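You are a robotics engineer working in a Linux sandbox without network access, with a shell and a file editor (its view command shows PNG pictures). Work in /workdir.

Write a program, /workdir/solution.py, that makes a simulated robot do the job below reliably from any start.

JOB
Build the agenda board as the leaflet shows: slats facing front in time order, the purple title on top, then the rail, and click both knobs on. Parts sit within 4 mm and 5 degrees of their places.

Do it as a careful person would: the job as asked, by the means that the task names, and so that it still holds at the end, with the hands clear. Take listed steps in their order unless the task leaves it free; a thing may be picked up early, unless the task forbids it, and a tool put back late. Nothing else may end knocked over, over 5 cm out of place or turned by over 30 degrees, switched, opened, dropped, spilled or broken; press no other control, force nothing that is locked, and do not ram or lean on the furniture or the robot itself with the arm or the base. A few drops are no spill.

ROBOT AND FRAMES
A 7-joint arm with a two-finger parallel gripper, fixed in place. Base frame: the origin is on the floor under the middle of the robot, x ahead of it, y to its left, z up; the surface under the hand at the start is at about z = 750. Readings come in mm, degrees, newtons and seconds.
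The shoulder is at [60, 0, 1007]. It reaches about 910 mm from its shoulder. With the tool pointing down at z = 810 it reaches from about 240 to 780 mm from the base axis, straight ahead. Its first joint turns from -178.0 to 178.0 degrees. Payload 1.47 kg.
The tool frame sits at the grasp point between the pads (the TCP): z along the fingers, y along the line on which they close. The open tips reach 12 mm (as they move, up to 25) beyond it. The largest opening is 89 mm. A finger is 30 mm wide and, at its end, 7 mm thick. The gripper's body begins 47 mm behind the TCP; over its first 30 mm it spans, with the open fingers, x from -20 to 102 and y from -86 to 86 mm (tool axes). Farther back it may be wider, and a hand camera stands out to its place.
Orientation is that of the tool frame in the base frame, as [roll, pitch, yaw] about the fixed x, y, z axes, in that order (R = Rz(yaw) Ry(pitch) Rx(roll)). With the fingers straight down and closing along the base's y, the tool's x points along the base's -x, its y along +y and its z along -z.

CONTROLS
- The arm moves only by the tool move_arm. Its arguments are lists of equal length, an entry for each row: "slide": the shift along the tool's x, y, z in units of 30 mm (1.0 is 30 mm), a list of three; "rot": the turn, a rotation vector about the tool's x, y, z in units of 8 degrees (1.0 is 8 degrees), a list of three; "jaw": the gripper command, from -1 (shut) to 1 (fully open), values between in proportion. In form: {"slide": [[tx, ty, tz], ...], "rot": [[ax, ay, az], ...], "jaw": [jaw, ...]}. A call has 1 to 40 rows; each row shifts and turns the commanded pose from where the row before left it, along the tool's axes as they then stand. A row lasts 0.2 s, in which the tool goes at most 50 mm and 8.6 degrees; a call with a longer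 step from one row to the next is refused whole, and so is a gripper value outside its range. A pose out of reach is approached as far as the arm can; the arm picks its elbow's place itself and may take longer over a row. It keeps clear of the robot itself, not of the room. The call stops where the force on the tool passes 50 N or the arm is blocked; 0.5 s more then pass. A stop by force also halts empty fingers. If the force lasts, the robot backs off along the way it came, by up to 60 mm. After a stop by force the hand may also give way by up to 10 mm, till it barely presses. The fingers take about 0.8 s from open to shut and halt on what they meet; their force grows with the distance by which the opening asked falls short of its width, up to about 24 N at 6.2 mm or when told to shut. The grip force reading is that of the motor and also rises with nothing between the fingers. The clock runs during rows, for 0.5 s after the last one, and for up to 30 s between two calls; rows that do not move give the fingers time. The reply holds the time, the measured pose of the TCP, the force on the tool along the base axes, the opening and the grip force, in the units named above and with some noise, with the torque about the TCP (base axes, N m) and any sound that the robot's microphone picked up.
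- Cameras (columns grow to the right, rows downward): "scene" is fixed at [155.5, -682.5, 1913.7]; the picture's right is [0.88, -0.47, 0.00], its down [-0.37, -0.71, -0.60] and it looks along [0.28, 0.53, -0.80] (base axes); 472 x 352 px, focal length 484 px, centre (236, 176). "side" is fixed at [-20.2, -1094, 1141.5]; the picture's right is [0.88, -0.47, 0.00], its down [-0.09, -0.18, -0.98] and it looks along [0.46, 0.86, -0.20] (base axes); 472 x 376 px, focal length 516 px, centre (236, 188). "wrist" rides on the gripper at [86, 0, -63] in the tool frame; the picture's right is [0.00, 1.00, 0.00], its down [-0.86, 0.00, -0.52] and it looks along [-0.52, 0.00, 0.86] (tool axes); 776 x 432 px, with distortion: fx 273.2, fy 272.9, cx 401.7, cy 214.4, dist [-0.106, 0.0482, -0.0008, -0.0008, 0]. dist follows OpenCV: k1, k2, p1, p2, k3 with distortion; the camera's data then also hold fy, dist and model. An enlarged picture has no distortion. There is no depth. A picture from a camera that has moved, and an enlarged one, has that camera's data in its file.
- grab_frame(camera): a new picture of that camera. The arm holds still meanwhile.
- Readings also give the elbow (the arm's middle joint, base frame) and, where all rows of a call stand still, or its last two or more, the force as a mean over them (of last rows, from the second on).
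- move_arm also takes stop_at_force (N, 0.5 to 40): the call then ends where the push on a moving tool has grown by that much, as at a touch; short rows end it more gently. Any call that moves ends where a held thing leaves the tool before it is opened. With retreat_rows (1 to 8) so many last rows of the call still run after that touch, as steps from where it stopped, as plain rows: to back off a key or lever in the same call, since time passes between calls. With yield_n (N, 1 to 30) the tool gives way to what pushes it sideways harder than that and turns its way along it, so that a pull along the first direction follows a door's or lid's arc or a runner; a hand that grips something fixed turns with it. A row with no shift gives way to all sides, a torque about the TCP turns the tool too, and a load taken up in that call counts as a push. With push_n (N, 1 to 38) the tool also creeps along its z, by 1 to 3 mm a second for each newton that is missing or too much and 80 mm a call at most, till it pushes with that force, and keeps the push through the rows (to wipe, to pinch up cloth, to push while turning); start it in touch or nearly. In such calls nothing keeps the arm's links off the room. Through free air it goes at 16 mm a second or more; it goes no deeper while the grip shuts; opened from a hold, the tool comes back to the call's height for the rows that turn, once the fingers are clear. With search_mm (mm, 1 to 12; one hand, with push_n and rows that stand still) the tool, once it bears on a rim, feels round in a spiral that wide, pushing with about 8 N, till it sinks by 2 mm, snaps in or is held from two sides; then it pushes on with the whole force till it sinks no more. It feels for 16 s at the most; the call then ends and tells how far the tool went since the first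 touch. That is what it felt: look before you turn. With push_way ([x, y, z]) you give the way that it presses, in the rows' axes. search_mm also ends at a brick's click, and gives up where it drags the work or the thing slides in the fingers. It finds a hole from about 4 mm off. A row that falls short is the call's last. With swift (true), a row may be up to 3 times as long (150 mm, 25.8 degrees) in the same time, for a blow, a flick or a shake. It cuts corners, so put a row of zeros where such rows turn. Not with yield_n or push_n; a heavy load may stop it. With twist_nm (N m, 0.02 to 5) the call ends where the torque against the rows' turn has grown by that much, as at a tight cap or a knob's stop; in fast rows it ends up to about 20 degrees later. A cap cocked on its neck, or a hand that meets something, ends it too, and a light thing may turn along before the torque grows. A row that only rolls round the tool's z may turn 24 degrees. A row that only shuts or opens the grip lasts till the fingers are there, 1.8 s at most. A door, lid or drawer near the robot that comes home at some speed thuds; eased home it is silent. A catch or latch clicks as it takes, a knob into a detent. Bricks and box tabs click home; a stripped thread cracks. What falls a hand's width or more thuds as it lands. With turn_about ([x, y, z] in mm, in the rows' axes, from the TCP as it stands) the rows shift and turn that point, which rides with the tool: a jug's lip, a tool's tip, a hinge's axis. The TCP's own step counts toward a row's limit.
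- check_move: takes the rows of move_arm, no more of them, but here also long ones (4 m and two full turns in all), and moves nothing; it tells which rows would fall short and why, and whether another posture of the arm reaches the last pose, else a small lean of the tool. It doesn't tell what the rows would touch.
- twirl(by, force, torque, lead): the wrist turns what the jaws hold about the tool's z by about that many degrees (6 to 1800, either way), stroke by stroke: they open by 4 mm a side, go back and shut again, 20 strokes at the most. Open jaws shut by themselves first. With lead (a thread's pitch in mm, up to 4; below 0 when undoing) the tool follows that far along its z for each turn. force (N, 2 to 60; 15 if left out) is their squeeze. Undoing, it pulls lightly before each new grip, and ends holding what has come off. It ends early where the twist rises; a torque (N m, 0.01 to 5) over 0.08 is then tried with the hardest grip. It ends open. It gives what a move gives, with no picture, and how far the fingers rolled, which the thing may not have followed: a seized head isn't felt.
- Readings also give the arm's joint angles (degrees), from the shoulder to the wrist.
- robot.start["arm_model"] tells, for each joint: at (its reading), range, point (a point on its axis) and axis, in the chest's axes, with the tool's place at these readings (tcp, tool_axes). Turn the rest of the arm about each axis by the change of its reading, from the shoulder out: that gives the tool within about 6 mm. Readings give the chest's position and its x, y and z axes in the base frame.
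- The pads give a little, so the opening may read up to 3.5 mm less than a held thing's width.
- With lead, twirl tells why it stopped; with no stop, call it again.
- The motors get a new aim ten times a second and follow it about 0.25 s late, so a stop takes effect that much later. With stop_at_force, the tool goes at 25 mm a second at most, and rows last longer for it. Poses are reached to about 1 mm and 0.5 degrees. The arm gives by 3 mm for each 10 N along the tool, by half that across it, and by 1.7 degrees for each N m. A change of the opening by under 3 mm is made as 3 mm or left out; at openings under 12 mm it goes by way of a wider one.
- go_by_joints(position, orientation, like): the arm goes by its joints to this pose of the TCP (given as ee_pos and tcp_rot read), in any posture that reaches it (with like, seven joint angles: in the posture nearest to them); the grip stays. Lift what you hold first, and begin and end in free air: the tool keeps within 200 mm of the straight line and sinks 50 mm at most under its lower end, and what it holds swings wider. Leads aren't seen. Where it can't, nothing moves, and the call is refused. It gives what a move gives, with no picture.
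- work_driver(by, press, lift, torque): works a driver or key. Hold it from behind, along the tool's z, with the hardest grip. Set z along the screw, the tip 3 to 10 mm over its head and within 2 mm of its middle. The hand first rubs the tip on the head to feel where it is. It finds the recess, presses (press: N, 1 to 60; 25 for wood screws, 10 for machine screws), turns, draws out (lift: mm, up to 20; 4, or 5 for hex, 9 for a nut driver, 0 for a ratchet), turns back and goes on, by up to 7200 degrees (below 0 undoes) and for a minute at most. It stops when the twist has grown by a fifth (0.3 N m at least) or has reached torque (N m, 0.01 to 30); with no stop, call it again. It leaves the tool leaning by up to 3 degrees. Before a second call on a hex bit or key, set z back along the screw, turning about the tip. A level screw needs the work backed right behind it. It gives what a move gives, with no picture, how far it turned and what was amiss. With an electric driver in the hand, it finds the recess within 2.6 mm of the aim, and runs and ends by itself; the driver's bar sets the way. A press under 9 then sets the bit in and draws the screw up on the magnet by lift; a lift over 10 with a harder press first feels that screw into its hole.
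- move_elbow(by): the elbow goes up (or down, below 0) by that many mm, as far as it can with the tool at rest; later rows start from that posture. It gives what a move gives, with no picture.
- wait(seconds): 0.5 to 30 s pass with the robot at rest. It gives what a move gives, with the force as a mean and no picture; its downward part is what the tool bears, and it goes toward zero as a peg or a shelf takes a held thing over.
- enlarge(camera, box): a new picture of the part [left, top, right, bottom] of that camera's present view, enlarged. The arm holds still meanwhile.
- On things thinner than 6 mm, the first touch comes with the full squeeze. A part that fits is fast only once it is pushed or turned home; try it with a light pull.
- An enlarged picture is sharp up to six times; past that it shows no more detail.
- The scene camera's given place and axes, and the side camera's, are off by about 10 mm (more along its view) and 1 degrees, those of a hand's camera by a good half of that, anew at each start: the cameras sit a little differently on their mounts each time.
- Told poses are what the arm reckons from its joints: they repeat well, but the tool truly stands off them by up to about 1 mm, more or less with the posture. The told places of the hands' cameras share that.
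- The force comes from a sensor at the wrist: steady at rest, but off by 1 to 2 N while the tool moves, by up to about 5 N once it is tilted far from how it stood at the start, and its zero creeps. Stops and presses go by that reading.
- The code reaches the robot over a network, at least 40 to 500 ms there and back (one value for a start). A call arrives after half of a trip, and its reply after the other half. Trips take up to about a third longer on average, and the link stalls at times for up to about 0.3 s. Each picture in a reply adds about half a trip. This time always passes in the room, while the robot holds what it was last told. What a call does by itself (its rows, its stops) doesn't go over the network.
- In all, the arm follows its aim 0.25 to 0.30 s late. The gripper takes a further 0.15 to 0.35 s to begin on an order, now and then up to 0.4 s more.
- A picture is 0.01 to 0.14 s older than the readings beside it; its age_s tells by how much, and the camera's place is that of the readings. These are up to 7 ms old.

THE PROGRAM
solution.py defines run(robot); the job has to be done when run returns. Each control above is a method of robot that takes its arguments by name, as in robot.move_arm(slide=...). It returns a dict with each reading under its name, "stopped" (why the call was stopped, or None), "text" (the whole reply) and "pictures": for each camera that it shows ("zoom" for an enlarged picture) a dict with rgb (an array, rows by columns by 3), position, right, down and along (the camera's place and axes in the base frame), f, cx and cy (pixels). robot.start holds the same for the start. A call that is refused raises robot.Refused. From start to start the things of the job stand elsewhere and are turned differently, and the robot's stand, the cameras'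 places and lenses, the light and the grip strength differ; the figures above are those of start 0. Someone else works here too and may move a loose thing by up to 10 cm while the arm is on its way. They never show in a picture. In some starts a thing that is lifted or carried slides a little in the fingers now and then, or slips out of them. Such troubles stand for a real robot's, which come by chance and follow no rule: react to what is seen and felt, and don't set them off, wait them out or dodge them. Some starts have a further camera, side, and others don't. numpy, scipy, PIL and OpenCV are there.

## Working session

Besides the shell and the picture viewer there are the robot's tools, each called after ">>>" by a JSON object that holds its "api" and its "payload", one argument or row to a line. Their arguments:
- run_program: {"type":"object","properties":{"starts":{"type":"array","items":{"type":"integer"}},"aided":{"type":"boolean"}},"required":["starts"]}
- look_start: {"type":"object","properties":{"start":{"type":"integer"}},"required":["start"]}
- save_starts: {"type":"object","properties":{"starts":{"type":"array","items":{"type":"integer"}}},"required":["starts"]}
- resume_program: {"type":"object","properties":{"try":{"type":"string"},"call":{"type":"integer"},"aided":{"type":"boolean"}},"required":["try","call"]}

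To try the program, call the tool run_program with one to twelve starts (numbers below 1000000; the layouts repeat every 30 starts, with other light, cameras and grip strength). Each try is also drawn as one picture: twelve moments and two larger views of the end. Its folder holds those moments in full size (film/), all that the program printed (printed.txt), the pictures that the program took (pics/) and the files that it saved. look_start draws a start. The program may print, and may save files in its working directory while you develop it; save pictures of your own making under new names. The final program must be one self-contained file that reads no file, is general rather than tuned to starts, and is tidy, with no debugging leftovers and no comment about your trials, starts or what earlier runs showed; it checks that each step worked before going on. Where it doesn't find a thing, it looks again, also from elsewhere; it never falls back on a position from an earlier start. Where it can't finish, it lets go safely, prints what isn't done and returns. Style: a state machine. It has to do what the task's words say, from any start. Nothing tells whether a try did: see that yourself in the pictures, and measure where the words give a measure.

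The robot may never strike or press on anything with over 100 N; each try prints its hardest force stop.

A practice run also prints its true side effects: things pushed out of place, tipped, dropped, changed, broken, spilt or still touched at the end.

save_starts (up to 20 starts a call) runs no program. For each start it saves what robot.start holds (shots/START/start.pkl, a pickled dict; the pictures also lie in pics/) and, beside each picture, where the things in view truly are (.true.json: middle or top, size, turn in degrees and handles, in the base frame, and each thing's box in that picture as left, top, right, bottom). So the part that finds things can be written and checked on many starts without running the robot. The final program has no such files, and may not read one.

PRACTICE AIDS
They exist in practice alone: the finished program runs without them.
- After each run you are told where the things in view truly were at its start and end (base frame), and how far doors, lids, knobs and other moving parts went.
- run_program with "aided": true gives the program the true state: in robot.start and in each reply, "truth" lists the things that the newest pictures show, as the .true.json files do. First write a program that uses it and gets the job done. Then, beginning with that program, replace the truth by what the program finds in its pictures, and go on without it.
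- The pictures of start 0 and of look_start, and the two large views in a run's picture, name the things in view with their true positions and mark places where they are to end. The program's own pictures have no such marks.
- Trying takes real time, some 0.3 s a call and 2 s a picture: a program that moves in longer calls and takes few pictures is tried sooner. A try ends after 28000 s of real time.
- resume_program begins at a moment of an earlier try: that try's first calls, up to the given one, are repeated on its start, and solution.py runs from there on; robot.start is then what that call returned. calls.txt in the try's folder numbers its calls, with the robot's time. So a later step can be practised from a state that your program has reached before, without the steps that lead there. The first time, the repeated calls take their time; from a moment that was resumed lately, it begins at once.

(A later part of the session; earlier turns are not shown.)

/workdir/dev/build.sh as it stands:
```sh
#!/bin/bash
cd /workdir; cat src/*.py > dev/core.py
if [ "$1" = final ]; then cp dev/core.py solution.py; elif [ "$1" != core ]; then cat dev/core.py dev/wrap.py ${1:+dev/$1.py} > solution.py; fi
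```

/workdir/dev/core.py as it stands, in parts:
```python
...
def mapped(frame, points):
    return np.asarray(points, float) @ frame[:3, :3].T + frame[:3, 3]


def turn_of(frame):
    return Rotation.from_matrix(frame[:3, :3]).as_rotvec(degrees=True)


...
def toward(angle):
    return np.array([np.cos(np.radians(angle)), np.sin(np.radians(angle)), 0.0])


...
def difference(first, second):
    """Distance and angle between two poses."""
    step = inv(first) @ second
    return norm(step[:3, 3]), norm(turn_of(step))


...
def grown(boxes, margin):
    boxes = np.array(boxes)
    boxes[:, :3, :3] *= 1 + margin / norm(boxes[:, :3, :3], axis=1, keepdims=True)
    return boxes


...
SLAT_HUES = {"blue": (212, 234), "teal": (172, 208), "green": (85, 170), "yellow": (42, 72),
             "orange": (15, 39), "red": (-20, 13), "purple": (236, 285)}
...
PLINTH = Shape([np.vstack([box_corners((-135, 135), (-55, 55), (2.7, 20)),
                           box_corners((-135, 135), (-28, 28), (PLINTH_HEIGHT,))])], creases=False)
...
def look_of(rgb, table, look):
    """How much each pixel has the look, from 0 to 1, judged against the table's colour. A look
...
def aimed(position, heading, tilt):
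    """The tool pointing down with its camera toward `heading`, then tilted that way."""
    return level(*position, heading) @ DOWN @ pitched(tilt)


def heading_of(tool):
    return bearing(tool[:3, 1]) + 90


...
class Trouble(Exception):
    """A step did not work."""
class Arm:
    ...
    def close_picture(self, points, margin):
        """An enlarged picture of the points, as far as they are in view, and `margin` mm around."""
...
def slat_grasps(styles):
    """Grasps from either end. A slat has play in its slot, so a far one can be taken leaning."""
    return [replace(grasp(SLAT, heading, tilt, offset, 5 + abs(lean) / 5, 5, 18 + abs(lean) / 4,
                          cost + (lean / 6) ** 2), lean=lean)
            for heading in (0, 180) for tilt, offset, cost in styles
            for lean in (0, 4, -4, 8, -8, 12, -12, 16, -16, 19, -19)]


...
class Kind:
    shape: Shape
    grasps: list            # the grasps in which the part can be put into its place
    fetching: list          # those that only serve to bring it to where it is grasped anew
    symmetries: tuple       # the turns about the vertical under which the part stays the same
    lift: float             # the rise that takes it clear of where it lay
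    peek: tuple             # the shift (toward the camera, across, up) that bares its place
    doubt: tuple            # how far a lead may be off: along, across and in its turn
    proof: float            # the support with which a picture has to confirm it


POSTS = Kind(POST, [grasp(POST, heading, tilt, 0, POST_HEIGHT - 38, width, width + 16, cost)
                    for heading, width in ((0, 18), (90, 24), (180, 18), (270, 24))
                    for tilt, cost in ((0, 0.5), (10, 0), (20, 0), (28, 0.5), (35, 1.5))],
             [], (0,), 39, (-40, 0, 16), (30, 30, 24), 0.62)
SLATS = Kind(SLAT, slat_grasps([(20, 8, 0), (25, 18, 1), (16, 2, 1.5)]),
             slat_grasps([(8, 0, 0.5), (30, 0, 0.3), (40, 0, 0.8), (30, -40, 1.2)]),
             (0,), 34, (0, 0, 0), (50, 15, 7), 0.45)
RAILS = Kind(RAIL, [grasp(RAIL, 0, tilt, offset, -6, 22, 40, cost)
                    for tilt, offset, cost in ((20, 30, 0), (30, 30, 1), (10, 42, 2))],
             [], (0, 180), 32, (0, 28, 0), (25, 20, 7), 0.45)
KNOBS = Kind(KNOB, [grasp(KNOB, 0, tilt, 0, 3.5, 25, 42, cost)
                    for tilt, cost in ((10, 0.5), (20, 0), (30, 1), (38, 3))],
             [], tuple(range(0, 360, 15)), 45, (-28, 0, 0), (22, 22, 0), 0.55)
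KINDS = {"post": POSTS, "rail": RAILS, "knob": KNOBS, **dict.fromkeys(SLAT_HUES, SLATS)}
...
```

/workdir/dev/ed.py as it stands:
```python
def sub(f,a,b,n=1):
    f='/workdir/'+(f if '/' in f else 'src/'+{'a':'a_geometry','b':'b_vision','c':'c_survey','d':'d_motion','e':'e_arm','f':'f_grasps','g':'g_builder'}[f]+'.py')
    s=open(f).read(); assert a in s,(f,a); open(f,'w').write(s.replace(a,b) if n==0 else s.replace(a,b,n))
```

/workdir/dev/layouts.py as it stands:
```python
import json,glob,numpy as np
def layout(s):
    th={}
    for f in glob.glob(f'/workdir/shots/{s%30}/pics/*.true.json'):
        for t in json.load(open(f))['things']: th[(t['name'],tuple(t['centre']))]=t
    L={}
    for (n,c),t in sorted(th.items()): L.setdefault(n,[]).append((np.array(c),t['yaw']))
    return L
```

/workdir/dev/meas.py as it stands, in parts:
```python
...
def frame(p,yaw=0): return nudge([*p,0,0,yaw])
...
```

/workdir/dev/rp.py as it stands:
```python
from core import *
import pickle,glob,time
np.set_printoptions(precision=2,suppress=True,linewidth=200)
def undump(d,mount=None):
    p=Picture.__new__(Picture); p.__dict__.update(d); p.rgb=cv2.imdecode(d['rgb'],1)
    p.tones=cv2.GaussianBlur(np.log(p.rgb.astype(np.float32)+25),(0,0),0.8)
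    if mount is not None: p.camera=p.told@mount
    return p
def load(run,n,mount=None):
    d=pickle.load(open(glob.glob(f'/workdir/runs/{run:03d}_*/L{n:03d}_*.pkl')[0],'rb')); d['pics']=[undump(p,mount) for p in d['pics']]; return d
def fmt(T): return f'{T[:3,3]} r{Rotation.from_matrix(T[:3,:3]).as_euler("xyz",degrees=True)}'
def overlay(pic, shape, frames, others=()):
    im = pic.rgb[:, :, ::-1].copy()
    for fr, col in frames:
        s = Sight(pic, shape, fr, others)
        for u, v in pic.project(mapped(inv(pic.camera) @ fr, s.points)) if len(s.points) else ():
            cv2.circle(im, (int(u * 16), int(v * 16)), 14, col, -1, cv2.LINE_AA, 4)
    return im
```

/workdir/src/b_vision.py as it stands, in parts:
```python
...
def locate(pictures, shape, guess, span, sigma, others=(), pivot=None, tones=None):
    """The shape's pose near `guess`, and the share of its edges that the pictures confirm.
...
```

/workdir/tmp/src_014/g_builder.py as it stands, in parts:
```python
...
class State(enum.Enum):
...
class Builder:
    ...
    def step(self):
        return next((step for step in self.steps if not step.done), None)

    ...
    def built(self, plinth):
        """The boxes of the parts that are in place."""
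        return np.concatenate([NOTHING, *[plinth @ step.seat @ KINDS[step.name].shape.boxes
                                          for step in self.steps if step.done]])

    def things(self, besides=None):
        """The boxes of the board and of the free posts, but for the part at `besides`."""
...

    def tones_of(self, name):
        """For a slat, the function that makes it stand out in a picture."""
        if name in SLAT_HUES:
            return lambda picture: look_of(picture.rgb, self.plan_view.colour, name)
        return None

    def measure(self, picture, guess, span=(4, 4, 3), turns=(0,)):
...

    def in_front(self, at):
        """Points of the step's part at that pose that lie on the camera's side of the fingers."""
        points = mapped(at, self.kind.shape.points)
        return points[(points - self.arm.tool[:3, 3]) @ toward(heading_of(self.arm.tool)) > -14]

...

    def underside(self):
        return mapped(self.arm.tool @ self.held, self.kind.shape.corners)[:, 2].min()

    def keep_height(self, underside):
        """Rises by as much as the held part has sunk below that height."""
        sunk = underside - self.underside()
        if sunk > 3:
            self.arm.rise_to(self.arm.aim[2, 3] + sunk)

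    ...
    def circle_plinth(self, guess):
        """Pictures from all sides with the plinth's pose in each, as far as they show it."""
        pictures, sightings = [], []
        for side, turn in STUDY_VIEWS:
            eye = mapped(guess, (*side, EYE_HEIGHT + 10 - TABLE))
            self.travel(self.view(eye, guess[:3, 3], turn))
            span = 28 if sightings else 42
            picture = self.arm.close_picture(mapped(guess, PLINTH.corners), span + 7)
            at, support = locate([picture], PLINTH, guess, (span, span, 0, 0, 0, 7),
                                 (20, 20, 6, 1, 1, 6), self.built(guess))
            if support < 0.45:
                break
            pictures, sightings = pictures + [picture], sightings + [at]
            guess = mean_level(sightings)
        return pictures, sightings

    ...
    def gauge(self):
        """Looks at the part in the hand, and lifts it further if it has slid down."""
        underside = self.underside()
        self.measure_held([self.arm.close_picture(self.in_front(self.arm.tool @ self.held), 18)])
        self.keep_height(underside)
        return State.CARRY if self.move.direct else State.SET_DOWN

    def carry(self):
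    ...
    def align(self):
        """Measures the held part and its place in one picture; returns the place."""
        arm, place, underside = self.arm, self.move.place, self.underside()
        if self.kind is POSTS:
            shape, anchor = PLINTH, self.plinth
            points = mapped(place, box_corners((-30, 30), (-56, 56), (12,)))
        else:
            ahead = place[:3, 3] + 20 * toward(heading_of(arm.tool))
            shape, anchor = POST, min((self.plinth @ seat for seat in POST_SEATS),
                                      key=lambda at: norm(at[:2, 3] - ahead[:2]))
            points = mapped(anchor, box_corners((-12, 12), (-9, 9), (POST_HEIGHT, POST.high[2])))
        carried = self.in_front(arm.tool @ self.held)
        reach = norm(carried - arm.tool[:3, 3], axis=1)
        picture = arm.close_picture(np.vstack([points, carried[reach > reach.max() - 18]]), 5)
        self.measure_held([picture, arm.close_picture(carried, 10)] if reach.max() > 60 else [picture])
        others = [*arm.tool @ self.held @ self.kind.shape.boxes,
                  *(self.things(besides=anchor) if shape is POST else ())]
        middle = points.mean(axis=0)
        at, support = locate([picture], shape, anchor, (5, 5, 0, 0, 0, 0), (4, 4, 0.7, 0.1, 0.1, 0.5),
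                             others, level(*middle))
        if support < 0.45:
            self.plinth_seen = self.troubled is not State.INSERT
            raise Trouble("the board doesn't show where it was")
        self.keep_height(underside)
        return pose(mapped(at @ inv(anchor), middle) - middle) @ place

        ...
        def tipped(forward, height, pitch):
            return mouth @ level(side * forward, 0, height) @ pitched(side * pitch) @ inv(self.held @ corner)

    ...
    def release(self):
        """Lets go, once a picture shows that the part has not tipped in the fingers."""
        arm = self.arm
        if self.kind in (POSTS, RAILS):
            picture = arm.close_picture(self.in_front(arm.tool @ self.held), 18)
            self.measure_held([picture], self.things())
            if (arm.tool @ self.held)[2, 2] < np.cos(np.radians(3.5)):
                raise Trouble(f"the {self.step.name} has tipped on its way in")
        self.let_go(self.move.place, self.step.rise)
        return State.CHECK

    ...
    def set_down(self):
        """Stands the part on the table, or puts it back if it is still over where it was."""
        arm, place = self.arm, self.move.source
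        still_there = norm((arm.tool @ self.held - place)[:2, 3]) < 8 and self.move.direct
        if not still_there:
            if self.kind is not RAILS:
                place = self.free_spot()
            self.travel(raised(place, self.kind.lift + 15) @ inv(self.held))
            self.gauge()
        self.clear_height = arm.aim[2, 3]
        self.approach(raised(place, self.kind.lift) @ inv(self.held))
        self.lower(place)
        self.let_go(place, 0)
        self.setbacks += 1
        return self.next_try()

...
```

View /workdir/tmp/a.png

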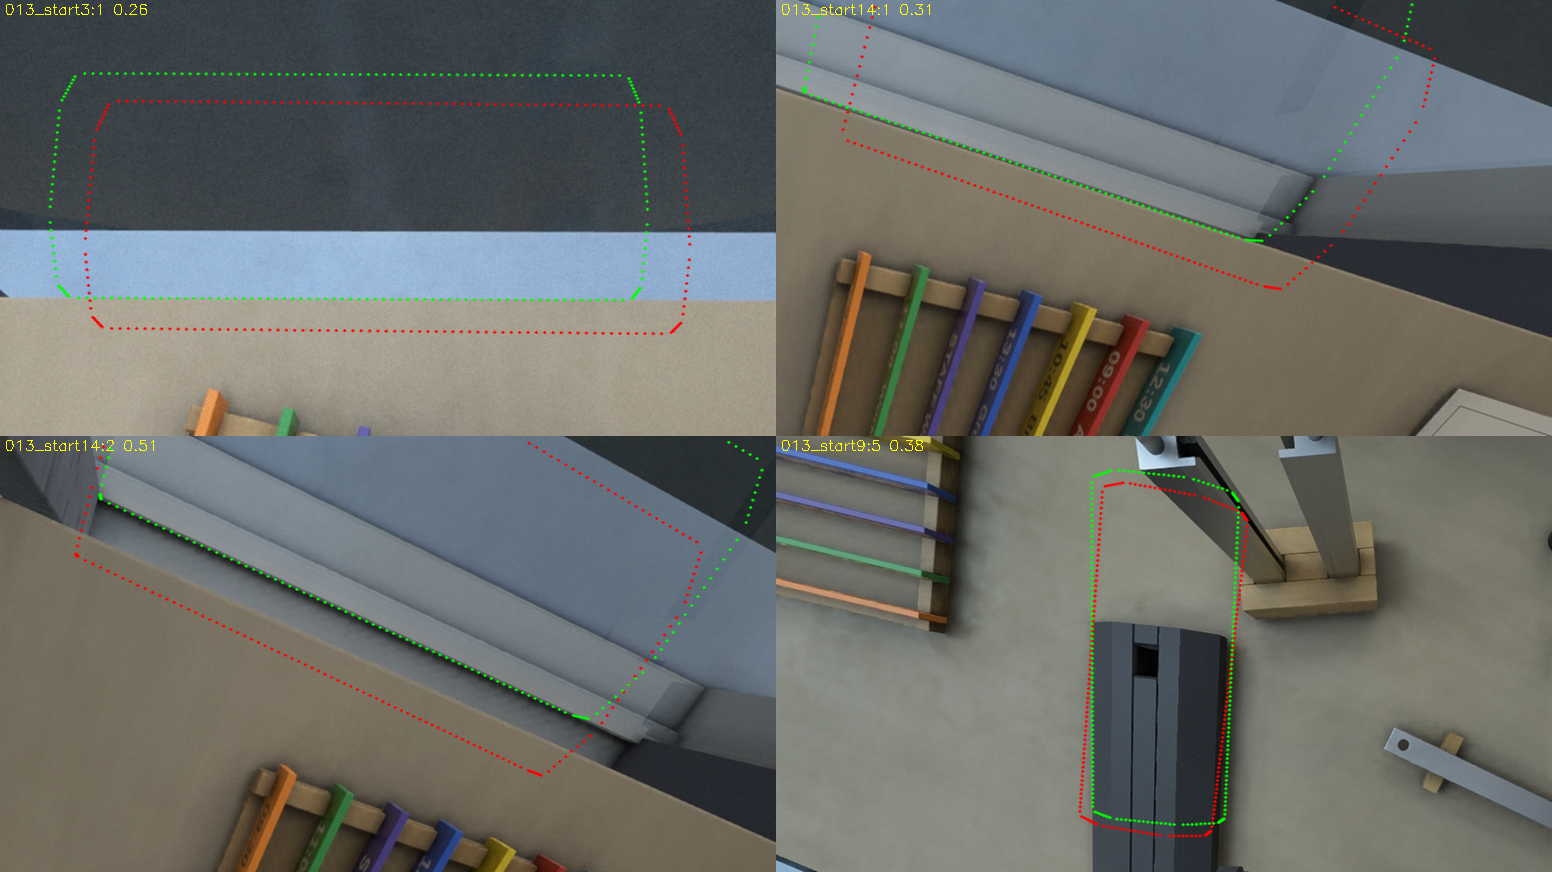

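```bash
cd /workdir/dev; python3 - <<'EOF'
from ed import sub
sub('g','''            span = 28 if sightings else 42
            picture = self.arm.close_picture(mapped(guess, PLINTH.corners), span + 7)
            at, support = locate([picture], PLINTH, guess, (span, span, 0, 0, 0, 7),
                                 (20, 20, 6, 1, 1, 6), self.built(guess))
            if support < 0.45:
''','''            span, spin = (28, 4) if sightings else (42, 20)
            picture = self.arm.close_picture(mapped(guess, PLINTH.corners), span + 7)
            at, support = locate([picture], PLINTH, guess, (span, span, 16, 0, 0, spin),
                                 (20, 20, 12, 1, 1, 12), self.built(guess), tones=self.tones_of("dark"))
            if support < 0.6:
''')
sub('g','''    def tones_of(self, name):
        """For a slat, the function that makes it stand out in a picture."""
        if name in SLAT_HUES:
            return lambda picture: look_of(picture.rgb, self.plan_view.colour, name)
        return None
''','''    def tones_of(self, look):
        """The function that makes things of that look stand out in a picture, if there is one."""
        if look in ("dark", *SLAT_HUES):
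            return lambda picture: look_of(picture.rgb, self.plan_view.colour, look)
        return None
''')
s=open('../src/g_builder.py').read()
a=s.index('    def in_front('); b=s.index('    def underside(')
s=s[:a]+'''    def in_front(self, at, depth=np.inf):
        """Points of the step's part at that pose on the camera's side of the fingers, from the
        farthest one to `depth` mm nearer."""
        points = mapped(at, self.kind.shape.points) - self.arm.tool[:3, 3]
        points = points[points @ toward(heading_of(self.arm.tool)) > -14]
        reach = norm(points, axis=1)
        return points[reach > reach.max() - depth] + self.arm.tool[:3, 3]

    def measure_held(self, also=np.zeros((0, 3)), others=()):
        """Measures how the part sits in the hand: snugly as before, or else slid and tipped.
        Returns the picture of its far end, which takes in the points `also`."""
        arm, kind, name = self.arm, self.kind, self.step.name
        expected, pivot = arm.tool @ self.held, aimed(arm.tool[:3, 3], heading_of(arm.tool), 0)
        pictures = [arm.close_picture(np.vstack([self.in_front(expected, 26), also]), 7)]
        if kind in (POSTS, RAILS):
            pictures.append(arm.close_picture(self.in_front(expected), 10))
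        forward, sink, tip = kind.play
        at, support = locate(pictures, kind.shape, expected, (1.2, 1.2, 0, 0, min(tip, 1.2), 0),
                             (1, 1, forward / 10, 0.2, tip / 6, 0.3), others, pivot, self.tones_of(name))
        if difference(at @ inv(expected) @ pivot, pivot)[0] > 1.9:
            support = 0.0
        if support < 0.8:
            slid = locate(pictures, kind.shape, expected, (forward, 1.2, sink, 0, tip, 0),
                          (forward / 2, 1, 8, 0.2, tip / 2, 0.3), others, pivot, self.tones_of(name))
            if slid[1] > support + 0.12:
                at, support = slid
        if support < 0.45:
            raise Trouble(f"the {name} doesn't show in the hand")
        self.held = inv(arm.tool) @ at
        return pictures[0]

    def barely_held(self):
        """Whether the part has slid so far that the fingers have little left of it."""
        grip = self.move.grasp
        return inv(self.held)[2, 3] - grip.frame[2, 3] > grip.hover - 23

'''+s[b:]
open('../src/g_builder.py','w').write(s)
sub('g','''        self.measure_held([self.arm.close_picture(self.in_front(self.arm.tool @ self.held), 18)])
        self.keep_height(underside)
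        return State.CARRY if self.move.direct else State.SET_DOWN
''','''        self.measure_held()
        self.keep_height(underside)
        return State.CARRY if self.move.direct and not self.barely_held() else State.SET_DOWN
''')
sub('g','''        carried = self.in_front(arm.tool @ self.held)
        reach = norm(carried - arm.tool[:3, 3], axis=1)
        picture = arm.close_picture(np.vstack([points, carried[reach > reach.max() - 18]]), 5)
        self.measure_held([picture, arm.close_picture(carried, 10)] if reach.max() > 60 else [picture])
''','''        picture = self.measure_held(points)
        if self.barely_held():
            raise Trouble(f"the {self.step.name} has slid in the fingers")
''')
sub('g','''            picture = arm.close_picture(self.in_front(arm.tool @ self.held), 18)
            self.measure_held([picture], self.things())
''','''            self.measure_held(others=self.things())
''')
sub('g','''norm((arm.tool @ self.held - place)[:2, 3]) < 8 and self.move.direct''','''norm((arm.tool @ self.held - place)[:2, 3]) < 8 and (
            self.move.direct or self.barely_held())''')
sub('f','''    doubt: tuple ''','''    play: tuple             # how far it may move between the pads: forward, down and tipping
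    doubt: tuple ''')
sub('f','(-40, 0, 16), (30','(-40, 0, 16), (10, 22, 12), (30')
sub('f','34, (0, 0, 0), (50','34, (0, 0, 0), (0, 22, 0), (50')
sub('f','(0, 28, 0), (25','(0, 28, 0), (10, 14, 12), (25')
sub('f','(-28, 0, 0), (22','(-28, 0, 0), (0, 14, 0), (22')
sub('f','offset, 5 + abs(lean) / 5','offset, 3 + abs(lean) / 4')
sub('f','offset, -6, 22','offset, -10, 22')
sub('f','tilt, 0, 3.5, 25','tilt, 0, 2.5, 25')
EOF
./build.sh core
cat > t13.py <<'EOF'
# replay in-hand measurements with the new hypotheses on recorded pictures
from rp import *
import sys,re,core,collections
PLAY={'POST':(10,22,12),'RAIL':(10,14,12),'SLAT':(0,22,0),'KNOB':(0,14,0)}
which=sys.argv[1]; mg=float(sys.argv[2]); sups=[]
for f in sorted(glob.glob(f'/workdir/runs/014_*/L*_{which}.pkl')):
    d=pickle.load(open(f,'rb'))
    if tuple(d['span'])!=(0,1.2,0,0,0,0): continue
    ps=[undump(p) for p in d['pics']]; w=d['white']; sh=getattr(core,which)
    for p in ps: p.hand=list(grown(p.hand,mg))
    tones=(lambda q:look_of(q.rgb,w,d['name'])) if d['tones'] else None
    fw,sk,tip=PLAY[which]; g=d['guess']; P=d['pivot']
    a,sa=locate(ps,sh,g,(1.2,1.2,0,0,min(tip,1.2),0),(1,1,fw/10,.2,tip/6,.3),d['others'],P,tones)
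    da=inv(P)@a@inv(g)@P
    sups.append(sa)
    if sa<float(sys.argv[3]) or norm(da[:3,3])>1.9:
        b,sb=locate(ps,sh,g,(fw,1.2,sk,0,tip,0),(fw/2,1,8,.2,tip/2,.3),d['others'],P,tones); db=inv(P)@b@inv(g)@P
        print(f.split('/')[-2][9:],f.split('/')[-1][:4],'%.2f'%sa,da[:3,3].round(1),turn_of(da)[1].round(1),'| %.2f'%sb,db[:3,3].round(1),turn_of(db)[1].round(1))
print(np.percentile(sups,[0,5,25,50,75]),len(sups))
EOF
for m in 0 2; do timeout 250 python3 t13.py KNOB $m 0.6; done
```

```text
18 L107 0.46 [-0.1  0.1 -0. ] -0.0 | 0.49 [-0.  -1.2 -9.5] 0.0
18 L109 0.50 [ 0.2 -0.2  0. ] -0.0 | 0.56 [-0.   1.6  6.4] 0.0
18 L112 0.65 [ 1.7 -1.3 -0. ] 0.0 | 0.57 [-0.   1.1  9.5] 0.0
18 L114 0.46 [-0.5 -0.2  0. ] 0.0 | 0.36 [-0.  -2.2 -2. ] 0.0
9 L082 0.51 [ 0.1 -0.2  0. ] -0.0 | 0.54 [ 0.  -0.2  0.3] -0.0
9 L087 0.55 [0.  0.1 0. ] -0.0 | 0.61 [0.  0.  2.9] -0.0
9 L089 0.59 [ 0.3 -0.   0. ] -0.0 | 0.56 [ 0.  -0.   0.9] -0.0
9 L100 0.47 [-0.5  0.   0. ] 0.0 | 0.52 [ 0.  -0.3 -8.5] -0.0
9 L105 0.37 [0.1 0.1 0. ] 0.0 | 0.50 [ -0.    0.4 -13.2] 0.0
9 L112 0.49 [ 1.7 -1.7  0. ] 0.0 | 0.46 [ 0.  -0.7 14.7] 0.0
[0.37 0.47 0.67 0.8  0.83] 61
18 L107 0.43 [ 0.1 -0.6 -0. ] 0.0 | 0.46 [ -0.    1.2 -11.7] -0.0
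18 L109 0.29 [ 0.1 -0.3  0. ] 0.0 | 0.37 [-0.  -0.1  8.1] 0.0
18 L112 0.52 [ 1.2 -0.1  0. ] 0.0 | 0.38 [ 0.  -0.6  4.5] 0.0
18 L114 0.41 [-0.2 -1.8  0. ] 0.0 | 0.42 [-0.  -0.8  6.7] 0.0
9 L082 0.46 [ 0.4 -0.7  0. ] 0.0 | 0.52 [ 0.   1.1 13.6] -0.0
9 L084 0.48 [ 0.1 -0.4  0. ] 0.0 | 0.48 [ 0.  -0.4  0.3] -0.0
9 L087 0.33 [ 0.4 -0.6 -0. ] 0.0 | 0.47 [ 0.  -1.1 -1.4] 0.0
9 L089 0.54 [-0.   0.3  0. ] -0.0 | 0.54 [ 0.   0.3 -0. ] -0.0
9 L100 0.29 [ 0.  -0.6  0. ] -0.0 | 0.46 [ 0.  -0.8 -8.2] 0.0
9 L102 0.52 [-0.1 -0.1 -0. ] -0.0 | 0.51 [ 0.  -0.6  0.3] 0.0
9 L105 0.23 [ 1.  -1.2  0. ] 0.0 | 0.41 [-0.  -1.2 -8.6] 0.0
9 L112 0.22 [0.3 0.4 0. ] 0.0 | 0.57 [ 0.  -0.3  9.5] -0.0
[0.22 0.29 0.63 0.81 0.88] 61
```

```bash
cd /workdir/dev; for k in SLAT RAIL POST; do echo $k; timeout 180 python3 t13.py $k 0 0.72; done; python3 slips.py '014*' | head -20
```

```text
SLAT
15 L057 0.47 [0.  0.1 0. ] 0.0 | 0.90 [-0.   0.2 11.1] 0.0
15 L061 0.61 [ 0.5 -0.4  0. ] -0.0 | 0.96 [ 0.   0.2 11.1] -0.0
18 L067 0.42 [-0.  -0.6  0. ] 0.0 | 0.91 [-0.  -0.5 13. ] 0.0
19 L024 0.22 [-0.  -0.1 -0. ] -0.0 | 0.80 [ 0.  -0.8 13.9] 0.0
21 L029 0.68 [ 0.2 -0.7 -0. ] 0.0 | 0.61 [ 0.  -0.7 -0.8] 0.0
21 L037 0.69 [ 0.3 -0.1 -0. ] 0.0 | 0.69 [-0.   0.  -1.3] 0.0
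8 L043 0.71 [-0.1 -0.   0. ] -0.0 | 0.71 [-0.   0.   0.2] -0.0
8 L047 0.70 [-0.3  0.4  0. ] -0.0 | 0.77 [0.  0.1 1. ] -0.0
8 L049 0.49 [ 0.3 -0.4 -0. ] 0.0 | 0.51 [-0.  -0.3 -0.7] -0.0
8 L055 0.65 [-0.3 -0.4  0. ] -0.0 | 0.68 [ 0.  -0.3  0.9] 0.0
8 L081 0.60 [-0.1 -0.1 -0. ] -0.0 | 0.64 [ 0.  -0.1  0.3] -0.0
9 L031 0.72 [0.6 0.9 0. ] -0.0 | 0.64 [ 0.   0.7 -2.4] 0.0
9 L045 0.61 [-1.  -0.7  0. ] -0.0 | 0.63 [-0.  -0.4  3.7] -0.0
[0.22 0.66 0.81 0.91 0.96] 146
RAIL
15 L079 0.96 [-2.  -0.3 -0.3] 3.5 | 0.99 [-2.3 -0.3  0.9] 4.5
[0.79 0.81 0.87 0.94 0.97] 27
POST
18 L010 0.86 [-0.5 -1.   1.9] -0.0 | 0.86 [-0.9 -0.9  2.9] 0.1
[0.75 0.77 0.83 0.86 0.89] 62
014_start2 12 
014_start5 12 slide knob/INSERT#303 pick11 22.0s h206 [1. 0. 7.] tilt2 w24.3>24.3
014_start8 16 slide blue/PICK#103 pick4 0.0s h0 [-0.  1. -6.] tilt1 w5.2>5.2 | slide teal/PICK#145 pick6 0.0s h0 [  2.   0. -34.] tilt0 w4.8>4.8 | slide yellow/PICK#209 pick9 0.0s h0 [-1.  0. -4.] tilt0 w4.8>4.8 | slide red/PICK#277 pick12 0.0s h0 [  1.   0. -36.] tilt1 w4.8>4.8
014_start9 12 slide knob/INSERT#256 pick11 23.1s h193 [ 1. -1. 18.] tilt92 w24.7>23.9
014_start14 13 
014_start15 12 slide red/PICK#185 pick8 2.0s h34 [  0.   1. -15.] tilt3 w4.9>4.9 | slide purple/INSERT#233 pick9 16.6s h210 [-1.  1. -4.] tilt2 w5.1>4.9
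014_start17 12 
014_start18 15 slide teal/PICK#105 pick5 0.0s h0 [ -1.  -2. -36.] tilt0 w4.8>4.8 | slide red/PICK#213 pick10 2.2s h34 [ -1.  -2. -35.] tilt0 w4.8>4.8 | slide purple/PICK#239 pick11 2.2s h35 [ -0.  -0. -13.] tilt1 w4.8>5.1 | OUT knob/CARRY#289 pick13 8.0s h218 | slide knob/PICK#386 pick15 0.0s h0 [-2.  5. -1.] tilt89 w25.9>25.9
014_start19 3 slide blue/PICK#67 pick3 2.1s h34 [ -0.  -1. -18.] tilt3 w5.0>4.3 | OUT blue/INSERT#76 pick3 13.6s h198
014_start21 14 slide blue/PICK#84 pick4 2.2s h34 [  1.  -1. -40.] tilt0 w4.9>4.9
```

```bash
cd /workdir/dev; ./build.sh; timeout 200 python3 t11.py 0 1 2 2>&1 | tail -5
```

```text
                                ~^^^
  File "/workdir/dev/core.py", line 1496, in release
    self.measure_held(others=self.things())
    ~~~~~~~~~~~~~~~~~^^^^^^^^^^^^^^^^^^^^^^
TypeError: B.measure_held() got an unexpected keyword argument 'others'
```

```bash
cd /workdir/dev; cat t11.py
```

```text
# dry run of the state machine with a fake robot and true poses
from core import *
import core, pickle, sys, time
from layouts import layout
np.set_printoptions(precision=0,suppress=True,linewidth=200)
class Fake:
    class Refused(Exception): pass
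    def __init__(s,n):
        s.start=pickle.load(open(f'/workdir/shots/{n}/start.pkl','rb')); s.T=aimed(s.start['ee_pos'],180,0); s.w=89; s.worst=99; s.rows=0
        s.T[:3,:3]=Rotation.from_euler('xyz',s.start['tcp_rot'],degrees=True).as_matrix()
    def rep(s): return {'ee_pos':s.T[:3,3],'tcp_rot':Rotation.from_matrix(s.T[:3,:3]).as_euler('xyz',degrees=True),'width':s.w,'elbow':posture(s.T)[1],'joint angles':[0]*7,'stopped':None,'heard':'snap'}
    def move_arm(s,slide,rot,jaw,**k):
        for a,b in zip(slide,rot):
            assert norm(a)*30<=50 and norm(b)*8<=8.6
            s.T=s.T@pose(np.array(a)*30,np.array(b)*8); s.rows+=1
            sp=spare_reach(s.T[None])
            if sp<s.worst and s.b.state!='SURVEY': s.worst=sp; s.where=(s.b.state,s.b.step and s.b.step.name,s.T[:3,3].round(),round(float(stretch(s.T))))
        s.w=(jaw[-1]+1)/2*89
        if s.w<1: s.w=s.b.move.grasp.width
        return s.rep()
    def go_by_joints(s,position,orientation,like):
        s.T=pose(position); s.T[:3,:3]=Rotation.from_euler('xyz',orientation,degrees=True).as_matrix(); return s.rep()
class PV:
    def __init__(s,pts): s.pts=pts
    def clutter(s,near): return NOTHING
    def clearance(s,p):
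        from scipy.spatial import cKDTree
        return cKDTree(s.pts).query(p[...,:2])[0]-5
class B(Builder):
    def survey(s):
        L=s.L; P=lambda n,z:[level(c[0],c[1],z,y) for c,y in L[n]]
        s.plinth=P('agenda plinth',750)[0]; s.plinth_seen=True; s.steps=leaflet_steps(s.plinth)
        s.leads={'post':P('grooved post',756),'rail':P('top rail',764),'knob':P('black knob',750),**{c:P(c+' slat',756) for c in SLAT_HUES}}
        pts=np.vstack([mapped(a,KINDS[n].shape.points) for n,v in s.leads.items() for a in v]+[mapped(s.plinth,PLINTH.points)]+[mapped(a,box_corners((-30,0,30),(-30,0,30),(0,))) for a in s.leads['post']])
        s.plan_view=PV(pts[:,:2]); s.table_edge=max(485,pts[:,1].max()+40)
        s.arm.close_picture=lambda *a:None; s.arm.unfold(NEUTRAL); return State.FIND
    def measure(s,p,g,*a): return g
    def examine(s,lead): s.look_at(s.kind.shape,lead,35,azimuth(lead[:3,3])+180); return lead
    def measure_held(s,*a): pass
    def align(s): return s.move.place
    def plan(s):
        r=super().plan(); m=s.move; g=m.grasp
        t=np.array([raised(g.tipped(m.source),h)@g.frame for h in (0,s.kind.lift)])
        if not m.direct or spare_reach(t)<6 or g.lean>4: s.notes.append(f"{s.step.name}{'' if m.direct else '*'}(t{np.degrees(np.arccos(-g.frame[2,2])):.0f} o{norm(g.frame[:2,3]):.0f} l{g.lean} sp{spare_reach(t):.0f})")
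        return r
    def free_spot(s):
        t=time.time(); r=super().free_spot(); s.notes.append(f'@{r[:2,3]}'); return r
for st in State:
    if st is not State.DONE:
        def w(f,n):
            def g(s): s.state=n; return f(s)
            return g
        setattr(B,st.name.lower(),w(getattr(B,st.name.lower()),st.name))
core.print=lambda *a:b.notes.append('!'+a[0]) if 'built' not in a[0] else None
for n in map(int,sys.argv[1:]) if sys.argv[1:] else range(30):
    t=time.time(); r=Fake(n); b=B(r); r.b=b; b.L=layout(n); b.notes=[]; b.state=''; b.run()
    print(n,f'{time.time()-t:.0f}s',*dict.fromkeys(b.notes),f'worst {r.worst:.0f} {r.where}' if r.worst<-2 else '',flush=True)
```

```bash
cd /workdir/dev; sed -i 's/def measure_held(s,\*a): pass/def measure_held(s,*a,**k): pass/' t11.py; timeout 400 python3 t11.py 0 1 2 8 17 18 2>&1 | cut -c1-200
```

```text
0 3s 
1 3s 
2 2s 
8 8s teal*(t30 o0 l0 sp51) @[ 540. -360.] yellow*(t20 o8 l0 sp80) red*(t20 o8 l0 sp53) 
17 3s teal(t20 o8 l16 sp1) red(t20 o8 l12 sp18) 
18 6s teal*(t20 o8 l0 sp25) @[ 580. -360.] yellow(t20 o8 l8 sp7) red*(t20 o8 l0 sp53) 
```

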